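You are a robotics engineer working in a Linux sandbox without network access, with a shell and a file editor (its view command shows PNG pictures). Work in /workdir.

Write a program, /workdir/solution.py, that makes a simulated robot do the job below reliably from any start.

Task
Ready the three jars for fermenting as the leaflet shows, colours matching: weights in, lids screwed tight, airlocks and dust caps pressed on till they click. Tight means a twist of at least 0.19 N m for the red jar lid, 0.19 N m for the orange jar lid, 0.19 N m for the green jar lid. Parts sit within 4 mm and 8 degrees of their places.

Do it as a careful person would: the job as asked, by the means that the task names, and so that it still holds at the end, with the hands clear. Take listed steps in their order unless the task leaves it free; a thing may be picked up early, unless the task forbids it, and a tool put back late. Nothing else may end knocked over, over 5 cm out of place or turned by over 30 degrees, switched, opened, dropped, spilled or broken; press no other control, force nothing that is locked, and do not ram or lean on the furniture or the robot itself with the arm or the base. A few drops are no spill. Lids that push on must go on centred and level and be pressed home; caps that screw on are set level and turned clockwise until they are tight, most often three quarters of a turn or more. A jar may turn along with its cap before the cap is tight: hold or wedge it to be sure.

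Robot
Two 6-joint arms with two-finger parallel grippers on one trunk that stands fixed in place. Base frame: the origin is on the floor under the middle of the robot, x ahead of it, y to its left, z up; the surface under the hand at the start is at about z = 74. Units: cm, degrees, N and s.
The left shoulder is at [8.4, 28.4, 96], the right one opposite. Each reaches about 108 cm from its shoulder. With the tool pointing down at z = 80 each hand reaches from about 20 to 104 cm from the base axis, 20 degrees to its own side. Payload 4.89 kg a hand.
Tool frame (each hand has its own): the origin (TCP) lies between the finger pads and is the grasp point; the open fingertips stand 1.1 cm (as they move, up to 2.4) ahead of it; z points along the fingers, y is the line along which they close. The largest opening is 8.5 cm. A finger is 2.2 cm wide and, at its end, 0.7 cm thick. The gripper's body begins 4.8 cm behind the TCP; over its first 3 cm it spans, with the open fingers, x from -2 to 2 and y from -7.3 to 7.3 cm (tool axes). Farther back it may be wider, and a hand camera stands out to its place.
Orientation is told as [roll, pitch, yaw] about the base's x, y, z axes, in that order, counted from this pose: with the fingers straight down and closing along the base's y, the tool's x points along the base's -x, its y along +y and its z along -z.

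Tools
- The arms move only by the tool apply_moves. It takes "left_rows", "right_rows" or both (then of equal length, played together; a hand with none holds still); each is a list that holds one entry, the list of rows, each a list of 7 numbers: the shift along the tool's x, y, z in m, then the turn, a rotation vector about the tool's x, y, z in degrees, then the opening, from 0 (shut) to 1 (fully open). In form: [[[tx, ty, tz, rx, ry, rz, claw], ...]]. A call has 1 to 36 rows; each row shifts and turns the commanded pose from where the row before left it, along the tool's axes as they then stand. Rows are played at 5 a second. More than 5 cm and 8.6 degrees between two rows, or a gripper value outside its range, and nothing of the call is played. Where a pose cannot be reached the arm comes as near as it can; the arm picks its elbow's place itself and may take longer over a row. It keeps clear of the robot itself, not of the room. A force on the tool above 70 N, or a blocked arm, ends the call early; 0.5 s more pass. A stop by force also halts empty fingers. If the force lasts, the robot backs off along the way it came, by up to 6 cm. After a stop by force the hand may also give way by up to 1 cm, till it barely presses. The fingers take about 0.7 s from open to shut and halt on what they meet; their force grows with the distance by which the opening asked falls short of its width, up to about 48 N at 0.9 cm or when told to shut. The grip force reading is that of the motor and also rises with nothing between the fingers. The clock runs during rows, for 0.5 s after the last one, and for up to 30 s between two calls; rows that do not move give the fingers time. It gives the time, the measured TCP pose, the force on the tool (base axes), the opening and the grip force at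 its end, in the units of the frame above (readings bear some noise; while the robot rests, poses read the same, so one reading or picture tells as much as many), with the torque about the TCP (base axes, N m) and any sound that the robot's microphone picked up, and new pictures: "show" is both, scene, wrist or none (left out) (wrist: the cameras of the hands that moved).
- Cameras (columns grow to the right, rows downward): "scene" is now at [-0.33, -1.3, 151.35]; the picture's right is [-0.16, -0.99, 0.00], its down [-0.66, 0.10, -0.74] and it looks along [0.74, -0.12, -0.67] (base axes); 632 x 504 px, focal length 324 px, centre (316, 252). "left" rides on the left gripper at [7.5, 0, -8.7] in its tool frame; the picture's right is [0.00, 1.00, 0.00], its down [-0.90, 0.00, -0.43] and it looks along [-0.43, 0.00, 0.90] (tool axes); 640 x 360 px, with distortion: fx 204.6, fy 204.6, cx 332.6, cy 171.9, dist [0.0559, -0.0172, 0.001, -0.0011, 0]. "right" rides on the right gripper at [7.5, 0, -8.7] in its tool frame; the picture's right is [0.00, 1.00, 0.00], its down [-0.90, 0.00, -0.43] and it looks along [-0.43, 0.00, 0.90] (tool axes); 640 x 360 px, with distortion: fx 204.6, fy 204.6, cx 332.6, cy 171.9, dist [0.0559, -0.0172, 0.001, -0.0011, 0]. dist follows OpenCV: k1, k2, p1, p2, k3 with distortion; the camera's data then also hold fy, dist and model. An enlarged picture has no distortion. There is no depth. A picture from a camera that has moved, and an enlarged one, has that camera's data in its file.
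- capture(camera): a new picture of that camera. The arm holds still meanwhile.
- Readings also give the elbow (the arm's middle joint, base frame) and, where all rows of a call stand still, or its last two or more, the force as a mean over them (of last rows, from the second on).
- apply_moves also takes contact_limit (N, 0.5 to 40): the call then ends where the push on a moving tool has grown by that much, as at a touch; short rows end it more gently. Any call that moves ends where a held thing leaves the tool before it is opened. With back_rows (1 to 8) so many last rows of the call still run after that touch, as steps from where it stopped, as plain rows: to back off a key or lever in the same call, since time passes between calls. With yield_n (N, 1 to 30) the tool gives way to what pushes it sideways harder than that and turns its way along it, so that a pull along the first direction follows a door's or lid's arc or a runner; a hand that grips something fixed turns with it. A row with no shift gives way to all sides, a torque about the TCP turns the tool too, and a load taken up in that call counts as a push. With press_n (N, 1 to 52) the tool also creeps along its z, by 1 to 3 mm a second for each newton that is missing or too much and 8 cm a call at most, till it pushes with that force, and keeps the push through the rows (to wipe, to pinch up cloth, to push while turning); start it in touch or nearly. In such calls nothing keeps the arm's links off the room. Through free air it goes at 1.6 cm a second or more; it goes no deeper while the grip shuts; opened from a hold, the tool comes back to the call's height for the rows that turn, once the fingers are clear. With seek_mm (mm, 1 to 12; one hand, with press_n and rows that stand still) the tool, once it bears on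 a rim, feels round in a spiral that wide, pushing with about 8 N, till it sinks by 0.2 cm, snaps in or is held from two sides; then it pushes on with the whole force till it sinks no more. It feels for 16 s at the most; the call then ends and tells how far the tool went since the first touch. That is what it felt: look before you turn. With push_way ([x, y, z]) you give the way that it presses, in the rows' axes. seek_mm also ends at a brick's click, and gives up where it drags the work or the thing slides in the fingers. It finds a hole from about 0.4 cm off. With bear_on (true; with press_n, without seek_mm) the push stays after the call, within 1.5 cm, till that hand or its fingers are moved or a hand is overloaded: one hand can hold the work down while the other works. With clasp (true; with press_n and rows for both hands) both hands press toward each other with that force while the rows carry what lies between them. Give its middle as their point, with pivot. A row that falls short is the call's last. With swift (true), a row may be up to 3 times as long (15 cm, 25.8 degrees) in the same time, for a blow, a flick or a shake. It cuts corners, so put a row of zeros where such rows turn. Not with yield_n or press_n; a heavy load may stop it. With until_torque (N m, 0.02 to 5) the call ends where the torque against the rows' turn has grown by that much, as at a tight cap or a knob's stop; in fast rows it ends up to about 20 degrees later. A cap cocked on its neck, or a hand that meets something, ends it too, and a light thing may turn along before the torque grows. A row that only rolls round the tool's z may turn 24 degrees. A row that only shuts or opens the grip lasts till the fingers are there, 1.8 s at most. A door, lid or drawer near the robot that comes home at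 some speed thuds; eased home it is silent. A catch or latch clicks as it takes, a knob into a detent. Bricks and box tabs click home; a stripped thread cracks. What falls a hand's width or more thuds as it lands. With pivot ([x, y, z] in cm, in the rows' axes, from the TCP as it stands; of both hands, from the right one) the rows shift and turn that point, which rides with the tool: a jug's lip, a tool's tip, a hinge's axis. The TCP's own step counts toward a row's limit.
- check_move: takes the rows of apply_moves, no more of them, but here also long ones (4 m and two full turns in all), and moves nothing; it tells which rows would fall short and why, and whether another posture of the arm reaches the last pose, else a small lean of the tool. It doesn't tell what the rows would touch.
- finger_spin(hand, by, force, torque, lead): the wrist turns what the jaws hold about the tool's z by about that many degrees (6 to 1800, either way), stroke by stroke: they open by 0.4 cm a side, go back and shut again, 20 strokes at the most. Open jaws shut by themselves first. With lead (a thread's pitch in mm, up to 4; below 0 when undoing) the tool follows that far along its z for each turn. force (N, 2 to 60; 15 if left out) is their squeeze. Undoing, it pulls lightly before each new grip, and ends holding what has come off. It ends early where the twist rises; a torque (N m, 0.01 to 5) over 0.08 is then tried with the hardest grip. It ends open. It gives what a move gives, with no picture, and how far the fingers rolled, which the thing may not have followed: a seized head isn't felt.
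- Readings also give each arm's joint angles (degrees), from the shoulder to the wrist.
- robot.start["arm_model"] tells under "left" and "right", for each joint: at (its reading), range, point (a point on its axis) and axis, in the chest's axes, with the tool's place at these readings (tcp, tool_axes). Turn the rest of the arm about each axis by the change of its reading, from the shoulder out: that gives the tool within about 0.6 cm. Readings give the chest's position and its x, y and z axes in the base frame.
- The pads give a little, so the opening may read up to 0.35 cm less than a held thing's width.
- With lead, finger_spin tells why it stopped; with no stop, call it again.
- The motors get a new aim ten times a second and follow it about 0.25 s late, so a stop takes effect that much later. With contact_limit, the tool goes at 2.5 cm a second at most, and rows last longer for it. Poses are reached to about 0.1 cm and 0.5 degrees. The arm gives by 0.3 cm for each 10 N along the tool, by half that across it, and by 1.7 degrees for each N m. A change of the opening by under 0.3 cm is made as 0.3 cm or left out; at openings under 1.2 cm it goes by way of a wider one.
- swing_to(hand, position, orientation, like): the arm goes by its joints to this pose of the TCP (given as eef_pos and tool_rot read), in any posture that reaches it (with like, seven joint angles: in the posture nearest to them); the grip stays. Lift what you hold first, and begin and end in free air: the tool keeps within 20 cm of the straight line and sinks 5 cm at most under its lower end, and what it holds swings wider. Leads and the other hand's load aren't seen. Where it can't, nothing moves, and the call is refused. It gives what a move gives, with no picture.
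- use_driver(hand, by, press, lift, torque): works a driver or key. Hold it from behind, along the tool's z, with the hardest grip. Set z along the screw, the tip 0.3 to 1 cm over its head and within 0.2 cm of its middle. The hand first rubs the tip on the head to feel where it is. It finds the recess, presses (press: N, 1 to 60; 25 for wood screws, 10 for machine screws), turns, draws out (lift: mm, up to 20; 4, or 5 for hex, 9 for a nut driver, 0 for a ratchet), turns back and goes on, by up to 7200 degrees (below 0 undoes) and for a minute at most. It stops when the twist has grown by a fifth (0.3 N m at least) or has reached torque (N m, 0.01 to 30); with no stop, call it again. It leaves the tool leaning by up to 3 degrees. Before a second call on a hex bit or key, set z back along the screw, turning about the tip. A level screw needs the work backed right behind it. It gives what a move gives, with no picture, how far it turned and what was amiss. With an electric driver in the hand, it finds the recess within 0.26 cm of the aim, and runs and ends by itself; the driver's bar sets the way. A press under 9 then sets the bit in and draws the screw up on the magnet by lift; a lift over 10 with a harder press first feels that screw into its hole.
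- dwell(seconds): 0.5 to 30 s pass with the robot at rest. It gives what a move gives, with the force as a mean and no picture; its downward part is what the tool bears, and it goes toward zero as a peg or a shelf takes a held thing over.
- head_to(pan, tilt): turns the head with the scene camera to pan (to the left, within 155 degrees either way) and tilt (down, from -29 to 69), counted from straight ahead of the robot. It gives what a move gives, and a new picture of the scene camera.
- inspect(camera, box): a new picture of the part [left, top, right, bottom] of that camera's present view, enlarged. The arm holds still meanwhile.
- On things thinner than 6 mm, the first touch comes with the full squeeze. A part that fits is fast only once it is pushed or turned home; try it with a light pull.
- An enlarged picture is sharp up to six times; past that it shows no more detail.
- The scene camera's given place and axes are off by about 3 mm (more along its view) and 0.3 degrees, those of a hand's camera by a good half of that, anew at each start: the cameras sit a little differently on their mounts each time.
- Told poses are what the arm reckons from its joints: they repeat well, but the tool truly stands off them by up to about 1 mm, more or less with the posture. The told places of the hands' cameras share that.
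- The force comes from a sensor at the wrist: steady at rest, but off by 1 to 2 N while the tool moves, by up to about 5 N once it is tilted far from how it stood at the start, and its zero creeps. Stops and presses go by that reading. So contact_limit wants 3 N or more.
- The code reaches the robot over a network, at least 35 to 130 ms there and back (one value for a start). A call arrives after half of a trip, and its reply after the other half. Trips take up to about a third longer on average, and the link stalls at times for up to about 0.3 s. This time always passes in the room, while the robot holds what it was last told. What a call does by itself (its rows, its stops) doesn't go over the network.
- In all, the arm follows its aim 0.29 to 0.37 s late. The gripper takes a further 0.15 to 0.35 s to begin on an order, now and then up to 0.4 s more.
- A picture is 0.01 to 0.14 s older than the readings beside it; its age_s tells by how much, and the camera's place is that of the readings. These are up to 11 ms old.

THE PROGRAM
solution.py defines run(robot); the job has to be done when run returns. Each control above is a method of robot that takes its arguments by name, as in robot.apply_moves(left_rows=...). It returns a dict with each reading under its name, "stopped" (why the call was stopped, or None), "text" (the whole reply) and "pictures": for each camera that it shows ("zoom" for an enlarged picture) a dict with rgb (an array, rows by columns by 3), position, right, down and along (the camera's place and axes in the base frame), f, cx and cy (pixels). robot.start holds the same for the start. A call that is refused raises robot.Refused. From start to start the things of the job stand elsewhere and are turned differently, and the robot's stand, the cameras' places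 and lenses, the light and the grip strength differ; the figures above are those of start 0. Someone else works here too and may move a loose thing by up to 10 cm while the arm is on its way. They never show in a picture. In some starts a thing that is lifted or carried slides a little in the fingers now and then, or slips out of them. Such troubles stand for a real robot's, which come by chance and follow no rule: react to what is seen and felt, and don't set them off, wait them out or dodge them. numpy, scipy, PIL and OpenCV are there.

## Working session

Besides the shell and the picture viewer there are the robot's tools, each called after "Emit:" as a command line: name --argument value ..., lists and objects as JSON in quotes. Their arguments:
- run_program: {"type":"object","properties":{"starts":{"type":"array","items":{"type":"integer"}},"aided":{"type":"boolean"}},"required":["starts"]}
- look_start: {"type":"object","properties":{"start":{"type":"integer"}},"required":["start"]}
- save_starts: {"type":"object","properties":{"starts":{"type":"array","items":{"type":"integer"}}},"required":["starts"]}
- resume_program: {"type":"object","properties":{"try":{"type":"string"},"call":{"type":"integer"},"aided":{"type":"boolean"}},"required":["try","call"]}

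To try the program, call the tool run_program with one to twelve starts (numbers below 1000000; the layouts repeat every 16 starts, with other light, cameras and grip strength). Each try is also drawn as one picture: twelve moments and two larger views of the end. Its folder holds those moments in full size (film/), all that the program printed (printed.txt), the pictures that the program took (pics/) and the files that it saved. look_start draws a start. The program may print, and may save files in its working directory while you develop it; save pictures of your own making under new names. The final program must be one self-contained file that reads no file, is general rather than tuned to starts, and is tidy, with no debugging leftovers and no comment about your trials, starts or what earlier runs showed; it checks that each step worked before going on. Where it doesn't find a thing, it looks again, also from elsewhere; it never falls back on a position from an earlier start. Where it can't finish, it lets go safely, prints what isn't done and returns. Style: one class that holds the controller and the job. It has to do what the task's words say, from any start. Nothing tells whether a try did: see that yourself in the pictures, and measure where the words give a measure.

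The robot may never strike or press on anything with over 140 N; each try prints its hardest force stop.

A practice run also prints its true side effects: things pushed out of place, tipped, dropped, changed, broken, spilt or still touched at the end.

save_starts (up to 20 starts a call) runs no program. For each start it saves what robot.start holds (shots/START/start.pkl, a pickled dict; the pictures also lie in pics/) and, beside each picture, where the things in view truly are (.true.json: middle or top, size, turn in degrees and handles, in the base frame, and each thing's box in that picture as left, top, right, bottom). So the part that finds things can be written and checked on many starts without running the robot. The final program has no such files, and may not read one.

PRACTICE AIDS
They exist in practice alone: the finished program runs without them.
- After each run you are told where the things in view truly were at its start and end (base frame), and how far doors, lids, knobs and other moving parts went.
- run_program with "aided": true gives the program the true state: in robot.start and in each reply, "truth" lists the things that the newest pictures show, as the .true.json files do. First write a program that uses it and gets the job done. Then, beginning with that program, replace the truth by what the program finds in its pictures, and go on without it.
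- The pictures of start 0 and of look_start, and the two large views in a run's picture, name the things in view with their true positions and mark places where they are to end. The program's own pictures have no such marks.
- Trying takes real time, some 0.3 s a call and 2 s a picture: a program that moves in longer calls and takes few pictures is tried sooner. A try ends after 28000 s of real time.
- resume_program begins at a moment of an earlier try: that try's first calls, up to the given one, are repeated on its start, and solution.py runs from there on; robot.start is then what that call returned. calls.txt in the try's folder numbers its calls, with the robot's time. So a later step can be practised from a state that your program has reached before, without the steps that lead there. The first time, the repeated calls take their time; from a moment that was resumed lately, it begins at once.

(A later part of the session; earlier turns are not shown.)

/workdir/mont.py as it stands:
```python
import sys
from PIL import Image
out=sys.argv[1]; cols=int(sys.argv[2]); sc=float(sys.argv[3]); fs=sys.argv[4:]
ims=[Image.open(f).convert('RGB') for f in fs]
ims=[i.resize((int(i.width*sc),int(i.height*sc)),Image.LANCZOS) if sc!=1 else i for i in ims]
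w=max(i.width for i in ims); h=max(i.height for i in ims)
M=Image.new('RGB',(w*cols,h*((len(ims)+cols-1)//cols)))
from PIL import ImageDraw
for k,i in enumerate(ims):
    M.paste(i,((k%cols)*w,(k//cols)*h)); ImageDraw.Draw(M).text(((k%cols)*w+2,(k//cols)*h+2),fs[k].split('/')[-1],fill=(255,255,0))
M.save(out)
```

View /workdir/m2.png

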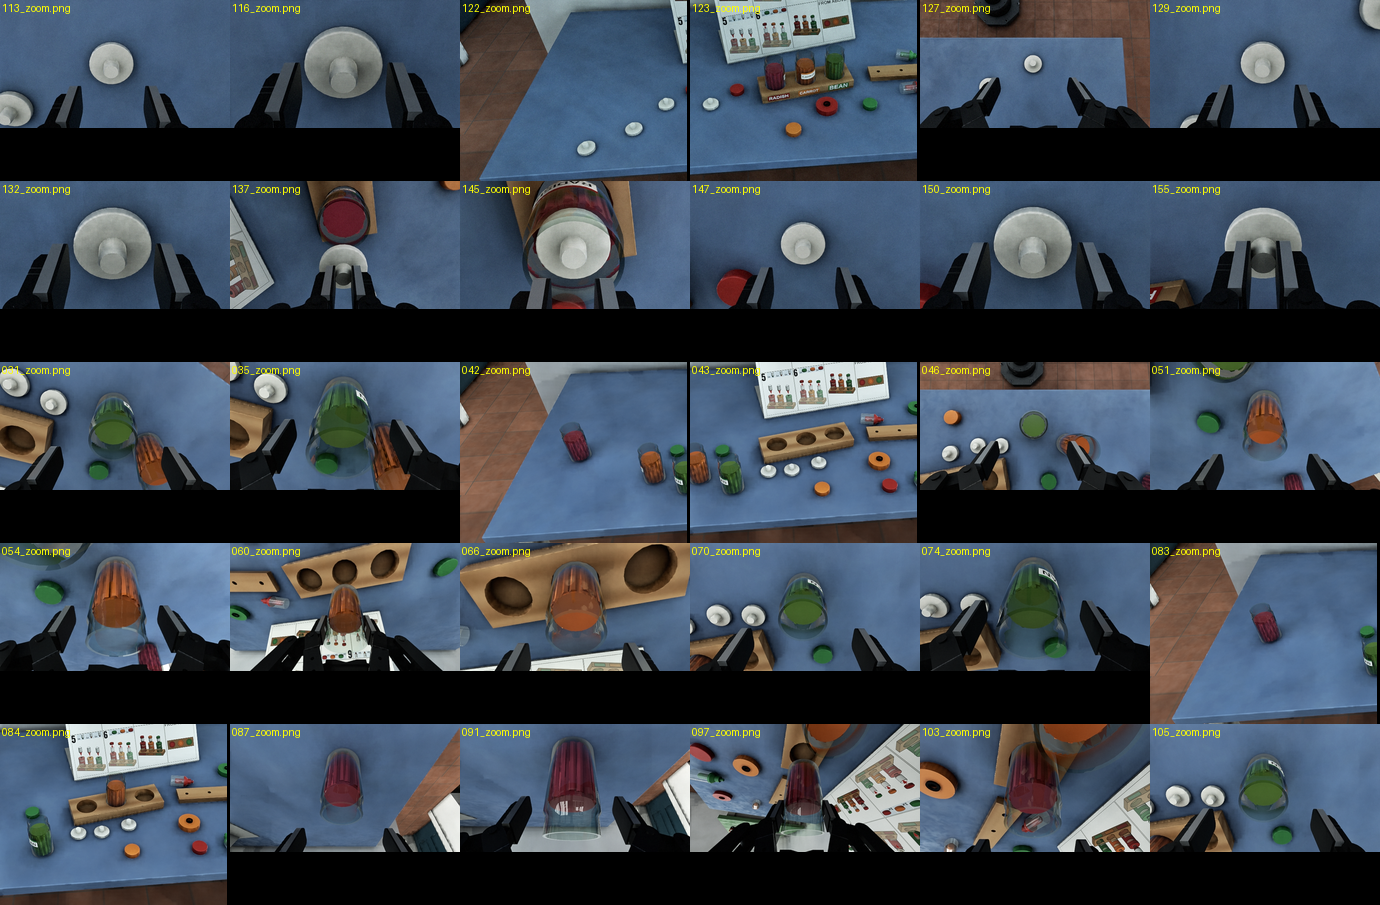

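Emit:
run_program --starts '[220,221,222,224,226,227,228,229,233,234]'

```text
start 220: the program ran to its end; ended at 757 s after 377 calls; force stops 0; side effects: none; picture: runs/052_start220/film.png
truly, at the start (base frame, cm): jar holder middle [87.0, -15.0, 75.4], turned -90.0 degrees; radish jar middle [74.1, 3.4, 79.2], turned 61.0 degrees; pickling weight middle [66.9, -5.3, 75.1], turned 100.0 degrees; carrot jar middle [85.3, 3.0, 79.2], turned 104.0 degrees; pickling weight middle [94.8, 2.9, 75.1], turned 2.0 degrees; bean jar middle [74.8, 13.1, 79.2], turned 149.0 degrees; pickling weight middle [84.1, 21.6, 75.1], turned 96.0 degrees; red jar lid middle [79.2, -44.2, 74.9], turned -110.0 degrees; red airlock middle [72.4, -32.9, 75.6], turned 178.0 degrees; red dust cap middle [98.7, -10.8, 74.7], turned -12.0 degrees; orange jar lid middle [74.7, -19.9, 74.9], turned 164.0 degrees; orange airlock middle [97.8, -46.9, 75.6], turned -155.0 degrees; orange dust cap middle [96.6, -22.5, 74.7], turned -65.0 degrees; green jar lid middle [66.3, -23.3, 74.9], turned -172.0 degrees; green airlock middle [69.3, -43.3, 75.6], turned -16.0 degrees; green dust cap middle [73.9, -8.1, 74.7], turned 104.0 degrees
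truly, at the end (base frame, cm): jar holder middle [87.2, -15.0, 75.4], turned -90.0 degrees; radish jar middle [87.3, -6.4, 80.0], turned -35.0 degrees; pickling weight middle [87.4, -23.3, 83.5], turned 78.0 degrees; carrot jar middle [87.3, -14.8, 80.0], turned 138.0 degrees; pickling weight middle [87.4, -6.4, 83.5], turned -123.0 degrees; bean jar middle [87.3, -23.3, 80.0], turned 82.0 degrees; pickling weight middle [87.4, -14.9, 83.5], turned 26.0 degrees; red jar lid middle [87.3, -6.4, 85.0], turned -94.0 degrees; red airlock middle [87.3, -6.4, 88.5], turned 180.0 degrees; red dust cap middle [87.3, -6.4, 91.7], turned -13.0 degrees; orange jar lid middle [87.3, -14.8, 85.0], turned 50.0 degrees; orange airlock middle [87.3, -14.8, 88.5], turned 177.0 degrees; orange dust cap middle [87.3, -14.8, 91.7], turned -125.0 degrees; green jar lid middle [87.3, -23.3, 85.0], turned 38.0 degrees; green airlock middle [87.3, -23.3, 88.5], turned 179.0 degrees; green dust cap middle [87.3, -23.3, 91.7], turned 103.0 degrees

start 221: the program ran to its end; ended at 656 s after 343 calls; force stops 0; side effects: none; picture: runs/052_start221/film.png
truly, at the start (base frame, cm): jar holder middle [87.0, -15.0, 75.4], turned -90.0 degrees; radish jar middle [94.8, 16.1, 79.2], turned 21.0 degrees; pickling weight middle [71.7, -2.9, 75.1], turned -136.0 degrees; carrot jar middle [72.3, 20.4, 79.2], turned -8.0 degrees; pickling weight middle [82.3, 5.8, 75.1], turned -87.0 degrees; bean jar middle [85.9, 14.6, 79.2], turned -124.0 degrees; pickling weight middle [74.0, 32.2, 75.1], turned 16.0 degrees; red jar lid middle [90.3, -57.1, 74.9], turned -5.0 degrees; red airlock middle [105.8, -53.9, 75.6], turned 169.0 degrees; red dust cap middle [67.7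, -32.2, 74.7], turned 180.0 degrees; orange jar lid middle [75.7, -30.6, 74.9], turned 119.0 degrees; orange airlock middle [70.3, -41.0, 75.6], turned 84.0 degrees; orange dust cap middle [77.1, -16.3, 74.7], turned 75.0 degrees; green jar lid middle [82.3, -45.3, 74.9], turned -27.0 degrees; green airlock middle [96.4, -18.1, 75.6], turned -44.0 degrees; green dust cap middle [68.7, -10.9, 74.7], turned 159.0 degrees
truly, at the end (base frame, cm): jar holder middle [87.2, -14.9, 75.4], turned -90.0 degrees; radish jar middle [87.3, -6.3, 80.0], turned -83.0 degrees; pickling weight middle [87.3, -23.2, 83.5], turned -158.0 degrees; carrot jar middle [87.3, -14.8, 80.0], turned -25.0 degrees; pickling weight middle [87.3, -14.7, 83.5], turned -103.0 degrees; bean jar middle [87.3, -23.3, 80.0], turned -102.0 degrees; pickling weight middle [87.4, -6.2, 83.5], turned -132.0 degrees; red jar lid middle [87.3, -6.3, 85.0], turned 15.0 degrees; red airlock middle [87.3, -6.3, 88.5], turned -176.0 degrees; red dust cap middle [87.3, -6.3, 91.7], turned 60.0 degrees; orange jar lid middle [87.3, -14.8, 85.0], turned 61.0 degrees; orange airlock middle [87.3, -14.8, 88.5], turned 179.0 degrees; orange dust cap middle [87.3, -14.8, 91.7], turned 45.0 degrees; green jar lid middle [87.3, -23.3, 85.0], turned 176.0 degrees; green airlock middle [87.3, -23.3, 88.5], turned -171.0 degrees; green dust cap middle [87.3, -23.3, 91.7], turned 158.0 degrees
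Trying again: the red airlock doesn't lie as the grasp was planned.

start 222: the program ran to its end; ended at 658 s after 332 calls; force stops 0; side effects: none; picture: runs/052_start222/film.png
truly, at the start (base frame, cm): jar holder middle [88.6, -24.0, 75.4], turned -89.0 degrees; radish jar middle [73.6, 10.5, 79.2], turned 37.0 degrees; pickling weight middle [97.8, -35.4, 75.1], turned -64.0 degrees; carrot jar middle [84.3, 2.6, 79.2], turned -136.0 degrees; pickling weight middle [66.9, -9.6, 75.1], turned -75.0 degrees; bean jar middle [76.7, -14.9, 79.2], turned -19.0 degrees; pickling weight middle [93.5, -2.2, 75.1], turned -93.0 degrees; red jar lid middle [67.1, -73.7, 74.9], turned 93.0 degrees; red airlock middle [82.1, -61.3, 75.6], turned -175.0 degrees; red dust cap middle [98.9, -12.0, 74.7], turned 82.0 degrees; orange jar lid middle [82.0, -52.4, 74.9], turned 109.0 degrees; orange airlock middle [67.7, -50.9, 75.6], turned 134.0 degrees; orange dust cap middle [69.4, -38.0, 74.7], turned 127.0 degrees; green jar lid middle [72.1, -63.6, 74.9], turned 1.0 degrees; green airlock middle [68.2, -23.7, 75.6], turned 170.0 degrees; green dust cap middle [68.1, -30.2, 74.7], turned 60.0 degrees
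truly, at the end (base frame, cm): jar holder middle [88.8, -24.0, 75.4], turned -90.0 degrees; radish jar middle [88.9, -15.3, 80.0], turned -23.0 degrees; carrot jar middle [89.0, -23.8, 80.0], turned -110.0 degrees; pickling weight middle [89.1, -32.3, 83.5], turned -93.0 degrees; bean jar middle [89.0, -32.3, 80.0], turned -37.0 degrees; pickling weight middle [89.0, -23.8, 83.5], turned -126.0 degrees; red jar lid middle [88.9, -15.3, 85.0], turned 65.0 degrees; red airlock middle [88.9, -15.3, 88.5], turned -180.0 degrees; red dust cap middle [88.9, -15.3, 91.7], turned -83.0 degrees; orange jar lid middle [89.0, -23.8, 85.0], turned 2.0 degrees; orange airlock middle [89.0, -23.8, 88.5], turned -180.0 degrees; orange dust cap middle [89.0, -23.8, 91.7], turned 82.0 degrees; green jar lid middle [89.0, -32.3, 85.0], turned -149.0 degrees; green airlock middle [89.0, -32.3, 88.5], turned 180.0 degrees; green dust cap middle [89.0, -32.3, 91.7], turned 90.0 degrees

start 224: the program ran to its end; ended at 684 s after 350 calls; force stops 0; side effects: none; picture: runs/052_start224/film.png
truly, at the start (base frame, cm): jar holder middle [80.0, -9.7, 75.4], turned 6.0 degrees; radish jar middle [105.0, 14.6, 79.2], turned -58.0 degrees; pickling weight middle [70.2, 7.5, 75.1], turned -159.0 degrees; carrot jar middle [83.2, 24.8, 79.2], turned -118.0 degrees; pickling weight middle [91.8, 12.2, 75.1], turned -121.0 degrees; bean jar middle [68.3, 18.0, 79.2], turned 80.0 degrees; pickling weight middle [69.8, 31.4, 75.1], turned -76.0 degrees; red jar lid middle [71.0, -54.6, 74.9], turned 180.0 degrees; red airlock middle [74.7, -23.5, 75.6], turned 126.0 degrees; red dust cap middle [101.2, 6.1, 74.7], turned -79.0 degrees; orange jar lid middle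 [74.5, -42.5, 74.9], turned -17.0 degrees; orange airlock middle [89.3, -59.1, 75.6], turned -64.0 degrees; orange dust cap middle [86.6, 1.4, 74.7], turned 50.0 degrees; green jar lid middle [67.6, -33.1, 74.9], turned 126.0 degrees; green airlock middle [93.0, -22.0, 75.6], turned -109.0 degrees; green dust cap middle [76.9, -31.8, 74.7], turned -9.0 degrees
truly, at the end (base frame, cm): jar holder middle [80.1, -9.6, 75.4], turned 6.0 degrees; radish jar middle [71.8, -10.4, 80.0], turned -65.0 degrees; pickling weight middle [71.9, -10.4, 83.5], turned 131.0 degrees; carrot jar middle [80.2, -9.5, 80.0], turned -62.0 degrees; pickling weight middle [88.8, -8.6, 83.5], turned 136.0 degrees; bean jar middle [88.7, -8.6, 80.0], turned 66.0 degrees; pickling weight middle [80.2, -9.4, 83.5], turned -5.0 degrees; red jar lid middle [71.8, -10.4, 85.0], turned 73.0 degrees; red airlock middle [71.8, -10.4, 88.5], turned -180.0 degrees; red dust cap middle [71.8, -10.4, 91.7], turned -63.0 degrees; orange jar lid middle [80.2, -9.5, 85.0], turned -140.0 degrees; orange airlock middle [80.2, -9.5, 88.5], turned -136.0 degrees; orange dust cap middle [80.2, -9.5, 91.7], turned 79.0 degrees; green jar lid middle [88.7, -8.6, 85.0], turned -94.0 degrees; green airlock middle [88.7, -8.6, 88.5], turned -179.0 degrees; green dust cap middle [88.7, -8.6, 91.7], turned -8.0 degrees

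start 226: the program ran to its end; ended at 723 s after 358 calls; force stops 0; side effects: none; picture: runs/052_start226/film.png
truly, at the start (base frame, cm): jar holder middle [86.0, -11.0, 75.4], turned -88.0 degrees; radish jar middle [90.5, 37.1, 79.2], turned -107.0 degrees; pickling weight middle [95.7, 9.6, 75.1], turned 44.0 degrees; carrot jar middle [93.0, 20.3, 79.2], turned -133.0 degrees; pickling weight middle [69.1, 13.1, 75.1], turned -27.0 degrees; bean jar middle [83.6, 21.4, 79.2], turned 116.0 degrees; pickling weight middle [71.3, 24.0, 75.1], turned 47.0 degrees; red jar lid middle [67.5, -45.0, 74.9], turned 40.0 degrees; red airlock middle [95.4, -7.1, 75.6], turned -121.0 degrees; red dust cap middle [65.6, -14.2, 74.7], turned 175.0 degrees; orange jar lid middle [80.8, -32.0, 74.9], turned -115.0 degrees; orange airlock middle [71.8, -36.0, 75.6], turned -179.0 degrees; orange dust cap middle [73.2, -11.3, 74.7], turned -173.0 degrees; green jar lid middle [86.4, -54.8, 74.9], turned -68.0 degrees; green airlock middle [99.9, -45.3, 75.6], turned 156.0 degrees; green dust cap middle [76.2, 4.0, 74.7], turned 131.0 degrees
truly, at the end (base frame, cm): jar holder middle [86.2, -10.9, 75.4], turned -89.0 degrees; radish jar middle [86.1, -2.3, 80.0], turned -125.0 degrees; pickling weight middle [86.1, -2.3, 83.5], turned -109.0 degrees; carrot jar middle [86.4, -10.7, 80.0], turned 120.0 degrees; pickling weight middle [86.5, -19.2, 83.5], turned -34.0 degrees; bean jar middle [86.5, -19.2, 80.0], turned 79.0 degrees; pickling weight middle [86.3, -10.7, 83.5], turned 16.0 degrees; red jar lid middle [86.1, -2.3, 85.0], turned 28.0 degrees; red airlock middle [86.1, -2.3, 88.5], turned 172.0 degrees; red dust cap middle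 [86.1, -2.3, 91.7], turned 176.0 degrees; orange jar lid middle [86.4, -10.7, 85.0], turned 156.0 degrees; orange airlock middle [86.4, -10.7, 88.5], turned 180.0 degrees; orange dust cap middle [86.4, -10.7, 91.7], turned 126.0 degrees; green jar lid middle [86.5, -19.2, 85.0], turned 121.0 degrees; green airlock middle [86.5, -19.2, 88.5], turned 179.0 degrees; green dust cap middle [86.5, -19.2, 91.7], turned 131.0 degrees

start 227: the program ran to its end; ended at 659 s after 332 calls; force stops 0; side effects: none; picture: runs/052_start227/film.png
truly, at the start (base frame, cm): jar holder middle [86.7, -19.6, 75.4], turned -85.0 degrees; radish jar middle [105.6, 12.5, 79.2], turned 159.0 degrees; pickling weight middle [65.1, -23.8, 75.1], turned 93.0 degrees; carrot jar middle [89.8, 22.4, 79.2], turned -71.0 degrees; pickling weight middle [63.8, -10.2, 75.1], turned -179.0 degrees; bean jar middle [74.2, -20.7, 79.2], turned -44.0 degrees; pickling weight middle [82.5, 7.7, 75.1], turned -165.0 degrees; red jar lid middle [82.0, -55.8, 74.9], turned -15.0 degrees; red airlock middle [73.2, -64.8, 75.6], turned -25.0 degrees; red dust cap middle [75.5, 11.4, 74.7], turned -94.0 degrees; orange jar lid middle [95.6, -68.3, 74.9], turned -22.0 degrees; orange airlock middle [80.6, -30.6, 75.6], turned -121.0 degrees; orange dust cap middle [78.1, -36.7, 74.7], turned -1.0 degrees; green jar lid middle [98.1, -40.4, 74.9], turned -171.0 degrees; green airlock middle [97.5, -27.8, 75.6], turned -78.0 degrees; green dust cap middle [65.8, -36.7, 74.7], turned 157.0 degrees
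truly, at the end (base frame, cm): jar holder middle [86.9, -19.6, 75.4], turned -85.0 degrees; radish jar middle [86.3, -10.9, 80.0], turned 99.0 degrees; pickling weight middle [87.8, -27.8, 83.5], turned 77.0 degrees; carrot jar middle [87.0, -19.4, 80.0], turned 143.0 degrees; pickling weight middle [87.1, -19.5, 83.5], turned 81.0 degrees; bean jar middle [87.7, -27.8, 80.0], turned -60.0 degrees; pickling weight middle [86.3, -10.9, 83.5], turned 150.0 degrees; red jar lid middle [86.3, -10.9, 85.0], turned -57.0 degrees; red airlock middle [86.3, -10.9, 88.5], turned -180.0 degrees; red dust cap middle [86.3, -10.9, 91.7], turned -139.0 degrees; orange jar lid middle [87.0, -19.4, 85.0], turned 118.0 degrees; orange airlock middle [87.0, -19.4, 88.5], turned -180.0 degrees; orange dust cap middle [87.0, -19.4, 91.7], turned -1.0 degrees; green jar lid middle [87.7, -27.8, 85.0], turned 40.0 degrees; green airlock middle [87.7, -27.8, 88.5], turned 168.0 degrees; green dust cap middle [87.7, -27.8, 91.7], turned 156.0 degrees

start 228: the program ran to its end; ended at 617 s after 318 calls; force stops 0; side effects: none; picture: runs/052_start228/film.png
truly, at the start (base frame, cm): jar holder middle [87.8, -12.9, 75.4], turned 102.0 degrees; radish jar middle [87.0, 10.5, 79.2], turned 140.0 degrees; pickling weight middle [70.2, -11.0, 75.1], turned -144.0 degrees; carrot jar middle [93.6, 33.5, 79.2], turned 8.0 degrees; pickling weight middle [68.1, 2.1, 75.1], turned 22.0 degrees; bean jar middle [77.8, 30.1, 79.2], turned 74.0 degrees; pickling weight middle [69.1, 20.9, 75.1], turned -96.0 degrees; red jar lid middle [71.4, -48.3, 74.9], turned 122.0 degrees; red airlock middle [99.3, -41.7, 75.6], turned -133.0 degrees; red dust cap middle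 [70.4, -17.9, 74.7], turned 167.0 degrees; orange jar lid middle [70.2, -35.2, 74.9], turned -35.0 degrees; orange dust cap middle [66.9, -27.1, 74.7], turned -88.0 degrees; green jar lid middle [82.5, -54.1, 74.9], turned 102.0 degrees; green airlock middle [96.6, -49.6, 75.6], turned -14.0 degrees; green dust cap middle [81.3, -35.0, 74.7], turned 2.0 degrees
truly, at the end (base frame, cm): jar holder middle [88.0, -12.8, 75.4], turned 101.0 degrees; radish jar middle [89.7, -21.0, 80.0], turned 96.0 degrees; pickling weight middle [86.5, -4.4, 83.5], turned 143.0 degrees; carrot jar middle [88.1, -12.6, 80.0], turned -65.0 degrees; pickling weight middle [89.8, -21.0, 83.5], turned -38.0 degrees; bean jar middle [86.4, -4.3, 80.0], turned 46.0 degrees; pickling weight middle [88.2, -12.7, 83.5], turned -155.0 degrees; red jar lid middle [89.7, -21.0, 85.0], turned -28.0 degrees; red airlock middle [89.7, -21.0, 88.5], turned 179.0 degrees; red dust cap middle [89.7, -21.0, 91.7], turned 92.0 degrees; orange jar lid middle [88.1, -12.6, 85.0], turned -60.0 degrees; orange airlock middle [88.1, -12.6, 88.5], turned 180.0 degrees; orange dust cap middle [88.1, -12.6, 91.7], turned 152.0 degrees; green jar lid middle [86.4, -4.3, 85.0], turned 121.0 degrees; green airlock middle [86.4, -4.3, 88.5], turned -172.0 degrees; green dust cap middle [86.4, -4.3, 91.7], turned 1.0 degrees
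Trying again: the green lid doesn't lie as the grasp was planned.

start 229: the program ran to its end; ended at 710 s after 360 calls; force stops 0; side effects: none; picture: runs/052_start229/film.png
truly, at the start (base frame, cm): jar holder middle [86.3, -16.3, 75.4], turned -89.0 degrees; radish jar middle [70.2, -10.4, 79.2], turned -38.0 degrees; pickling weight middle [97.6, -2.9, 75.1], turned 13.0 degrees; carrot jar middle [69.2, 3.6, 79.2], turned -105.0 degrees; pickling weight middle [82.8, 11.2, 75.1], turned -138.0 degrees; bean jar middle [75.6, 23.7, 79.2], turned -176.0 degrees; pickling weight middle [91.6, 25.7, 75.1], turned 135.0 degrees; red jar lid middle [97.8, -39.9, 74.9], turned 64.0 degrees; red airlock middle [76.6, -52.8, 75.6], turned 147.0 degrees; red dust cap middle [73.7, -21.5, 74.7], turned 29.0 degrees; orange jar lid middle [68.0, -44.0, 74.9], turned -42.0 degrees; orange airlock middle [99.4, -49.8, 75.6], turned 115.0 degrees; orange dust cap middle [66.4, -21.1, 74.7], turned 39.0 degrees; green jar lid middle [82.0, -39.2, 74.9], turned -94.0 degrees; green airlock middle [71.9, -30.3, 75.6], turned -78.0 degrees; green dust cap middle [95.8, -27.6, 74.7], turned 158.0 degrees
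truly, at the end (base frame, cm): jar holder middle [86.5, -16.2, 75.4], turned -89.0 degrees; radish jar middle [86.6, -7.6, 80.0], turned 52.0 degrees; pickling weight middle [86.6, -7.6, 83.5], turned -3.0 degrees; carrot jar middle [86.6, -16.1, 80.0], turned -116.0 degrees; pickling weight middle [86.8, -24.6, 83.5], turned -160.0 degrees; bean jar middle [86.8, -24.6, 80.0], turned 57.0 degrees; pickling weight middle [86.7, -16.1, 83.5], turned 124.0 degrees; red jar lid middle [86.6, -7.6, 85.0], turned 39.0 degrees; red airlock middle [86.6, -7.6, 88.5], turned 180.0 degrees; red dust cap middle [86.6, -7.6, 91.7], turned -91.0 degrees; orange jar lid middle [86.6, -16.1, 85.0], turned -92.0 degrees; orange airlock middle [86.6, -16.1, 88.5], turned 179.0 degrees; orange dust cap middle [86.6, -16.1, 91.7], turned -6.0 degrees; green jar lid middle [86.8, -24.6, 85.0], turned 113.0 degrees; green airlock middle [86.8, -24.6, 88.5], turned 180.0 degrees; green dust cap middle [86.8, -24.6, 91.7], turned 128.0 degrees

start 233: the program ran to its end; ended at 661 s after 344 calls; force stops 0; side effects: none; picture: runs/052_start233/film.png
truly, at the start (base frame, cm): jar holder middle [83.2, -23.9, 75.4], turned -86.0 degrees; radish jar middle [102.5, 5.3, 79.2], turned -95.0 degrees; pickling weight middle [70.2, -1.6, 75.1], turned 61.0 degrees; carrot jar middle [79.7, 9.2, 79.2], turned 86.0 degrees; pickling weight middle [70.0, -21.3, 75.1], turned -16.0 degrees; bean jar middle [92.3, -0.6, 79.2], turned -157.0 degrees; pickling weight middle [83.4, 18.0, 75.1], turned -20.0 degrees; red jar lid middle [82.6, -56.4, 74.9], turned -176.0 degrees; red airlock middle [104.5, -45.3, 75.6], turned -143.0 degrees; red dust cap middle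 [76.8, -5.5, 74.7], turned -176.0 degrees; orange jar lid middle [80.3, -69.3, 74.9], turned 137.0 degrees; orange airlock middle [72.6, -34.1, 75.6], turned 95.0 degrees; orange dust cap middle [97.6, -37.5, 74.7], turned 69.0 degrees; green jar lid middle [69.9, -43.9, 74.9], turned -28.0 degrees; green airlock middle [95.1, -23.7, 75.6], turned 83.0 degrees; green dust cap middle [65.9, -28.5, 74.7], turned -177.0 degrees
truly, at the end (base frame, cm): jar holder middle [83.4, -23.9, 75.4], turned -86.0 degrees; radish jar middle [82.9, -15.3, 80.0], turned 162.0 degrees; pickling weight middle [83.5, -23.8, 83.5], turned 6.0 degrees; carrot jar middle [83.5, -23.7, 80.0], turned 31.0 degrees; pickling weight middle [84.1, -32.4, 83.5], turned -79.0 degrees; bean jar middle [84.1, -32.4, 80.0], turned 168.0 degrees; pickling weight middle [82.9, -15.3, 83.5], turned -79.0 degrees; red jar lid middle [82.9, -15.3, 85.0], turned 79.0 degrees; red airlock middle [82.9, -15.3, 88.5], turned -173.0 degrees; red dust cap middle [82.9, -15.3, 91.7], turned -146.0 degrees; orange jar lid middle [83.5, -23.7, 85.0], turned -38.0 degrees; orange airlock middle [83.5, -23.7, 88.5], turned -164.0 degrees; orange dust cap middle [83.5, -23.7, 91.7], turned 53.0 degrees; green jar lid middle [84.1, -32.4, 85.0], turned 106.0 degrees; green airlock middle [84.1, -32.4, 88.5], turned -174.0 degrees; green dust cap middle [84.1, -32.4, 91.7], turned -177.0 degrees
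Trying again: the green jar doesn't lie as the grasp was planned.

start 234: the program ran to its end; ended at 768 s after 365 calls; force stops 0; side effects: none; picture: runs/052_start234/film.png
truly, at the start (base frame, cm): jar holder middle [85.6, -4.4, 75.4], turned -89.0 degrees; radish jar middle [81.5, 31.9, 79.2], turned 137.0 degrees; pickling weight middle [66.7, -1.7, 75.1], turned 55.0 degrees; carrot jar middle [70.6, 19.7, 79.2], turned 125.0 degrees; pickling weight middle [100.0, 25.3, 75.1], turned -119.0 degrees; bean jar middle [86.3, 19.6, 79.2], turned -73.0 degrees; pickling weight middle [66.4, 8.5, 75.1], turned -94.0 degrees; red jar lid middle [70.8, -48.8, 74.9], turned -91.0 degrees; red airlock middle [81.4, -26.3, 75.6], turned 110.0 degrees; red dust cap middle [66.5, -12.4, 74.7], turned -152.0 degrees; orange jar lid middle [97.6, 2.6, 74.9], turned 111.0 degrees; orange airlock middle [68.0, -31.6, 75.6], turned 170.0 degrees; orange dust cap middle [69.3, -22.7, 74.7], turned -103.0 degrees; green jar lid middle [79.1, -41.4, 74.9], turned 176.0 degrees; green airlock middle [75.8, -6.1, 75.6], turned -9.0 degrees; green dust cap middle [94.7, -17.5, 74.7], turned -133.0 degrees
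truly, at the end (base frame, cm): jar holder middle [85.8, -4.5, 75.4], turned -89.0 degrees; radish jar middle [85.7, 3.9, 80.0], turned -178.0 degrees; pickling weight middle [86.1, -12.9, 83.5], turned 41.0 degrees; carrot jar middle [85.9, -4.5, 80.0], turned 34.0 degrees; pickling weight middle [85.9, -4.4, 83.5], turned 165.0 degrees; bean jar middle [86.0, -12.8, 80.0], turned -73.0 degrees; pickling weight middle [85.8, 3.9, 83.5], turned -35.0 degrees; red jar lid middle [85.7, 3.9, 85.0], turned -150.0 degrees; red airlock middle [85.7, 3.9, 88.5], turned -180.0 degrees; red dust cap middle [85.7, 3.9, 91.7], turned -48.0 degrees; orange jar lid middle [85.9, -4.5, 85.0], turned -63.0 degrees; orange airlock middle [85.9, -4.5, 88.5], turned 180.0 degrees; orange dust cap middle [85.9, -4.5, 91.7], turned 152.0 degrees; green jar lid middle [86.0, -12.8, 85.0], turned 34.0 degrees; green airlock middle [86.0, -12.8, 88.5], turned -171.0 degrees; green dust cap middle [86.0, -12.8, 91.7], turned -148.0 degrees
```

```bash
cd /workdir; python mont.py m1.png 6 0.36 $(ls runs/052_start222/pics/*zoom.png | sed -n 18,53p); md5sum solution.py final_v5.py; grep -H . runs/05[12]_*/printed.txt
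```

```text
c973eb4b8073223ff6424e8609830ed0  solution.py
c973eb4b8073223ff6424e8609830ed0  final_v5.py
runs/051_start223/printed.txt:Trying again: the holder has moved.
runs/051_start230/printed.txt:Trying again: the first weight slipped out of the fingers.
runs/051_start232/printed.txt:Trying again: the holder has moved.
runs/051_start247/printed.txt:Trying again: the green jar slipped out of the fingers.
runs/051_start247/printed.txt:Trying again: the green jar slid down to its neck and was set back.
runs/051_start262/printed.txt:Trying again: the first weight doesn't lie as the grasp was planned.
runs/051_start267/printed.txt:Trying again: the red jar doesn't lie as the grasp was planned.
runs/052_start221/printed.txt:Trying again: the red airlock doesn't lie as the grasp was planned.
runs/052_start228/printed.txt:Trying again: the green lid doesn't lie as the grasp was planned.
runs/052_start233/printed.txt:Trying again: the green jar doesn't lie as the grasp was planned.
```

View /workdir/m1.png

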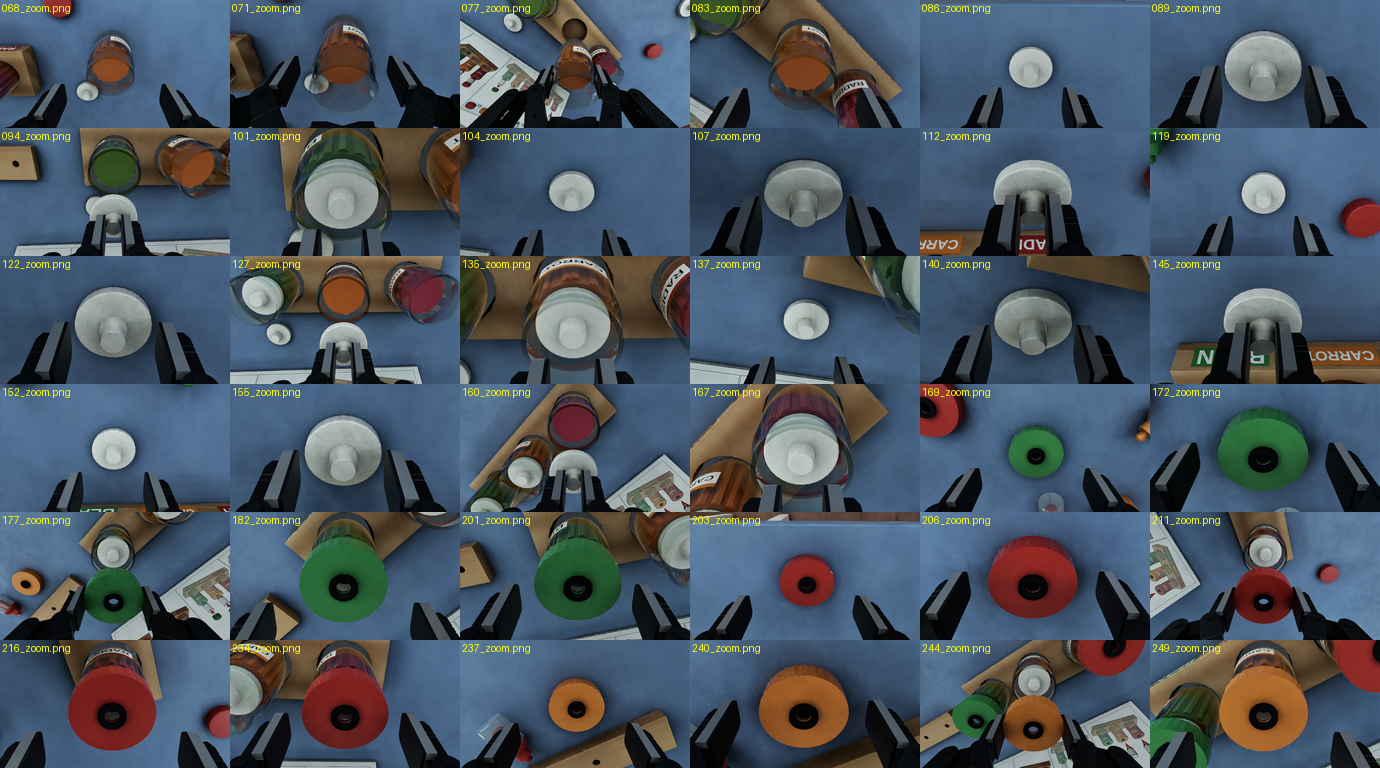

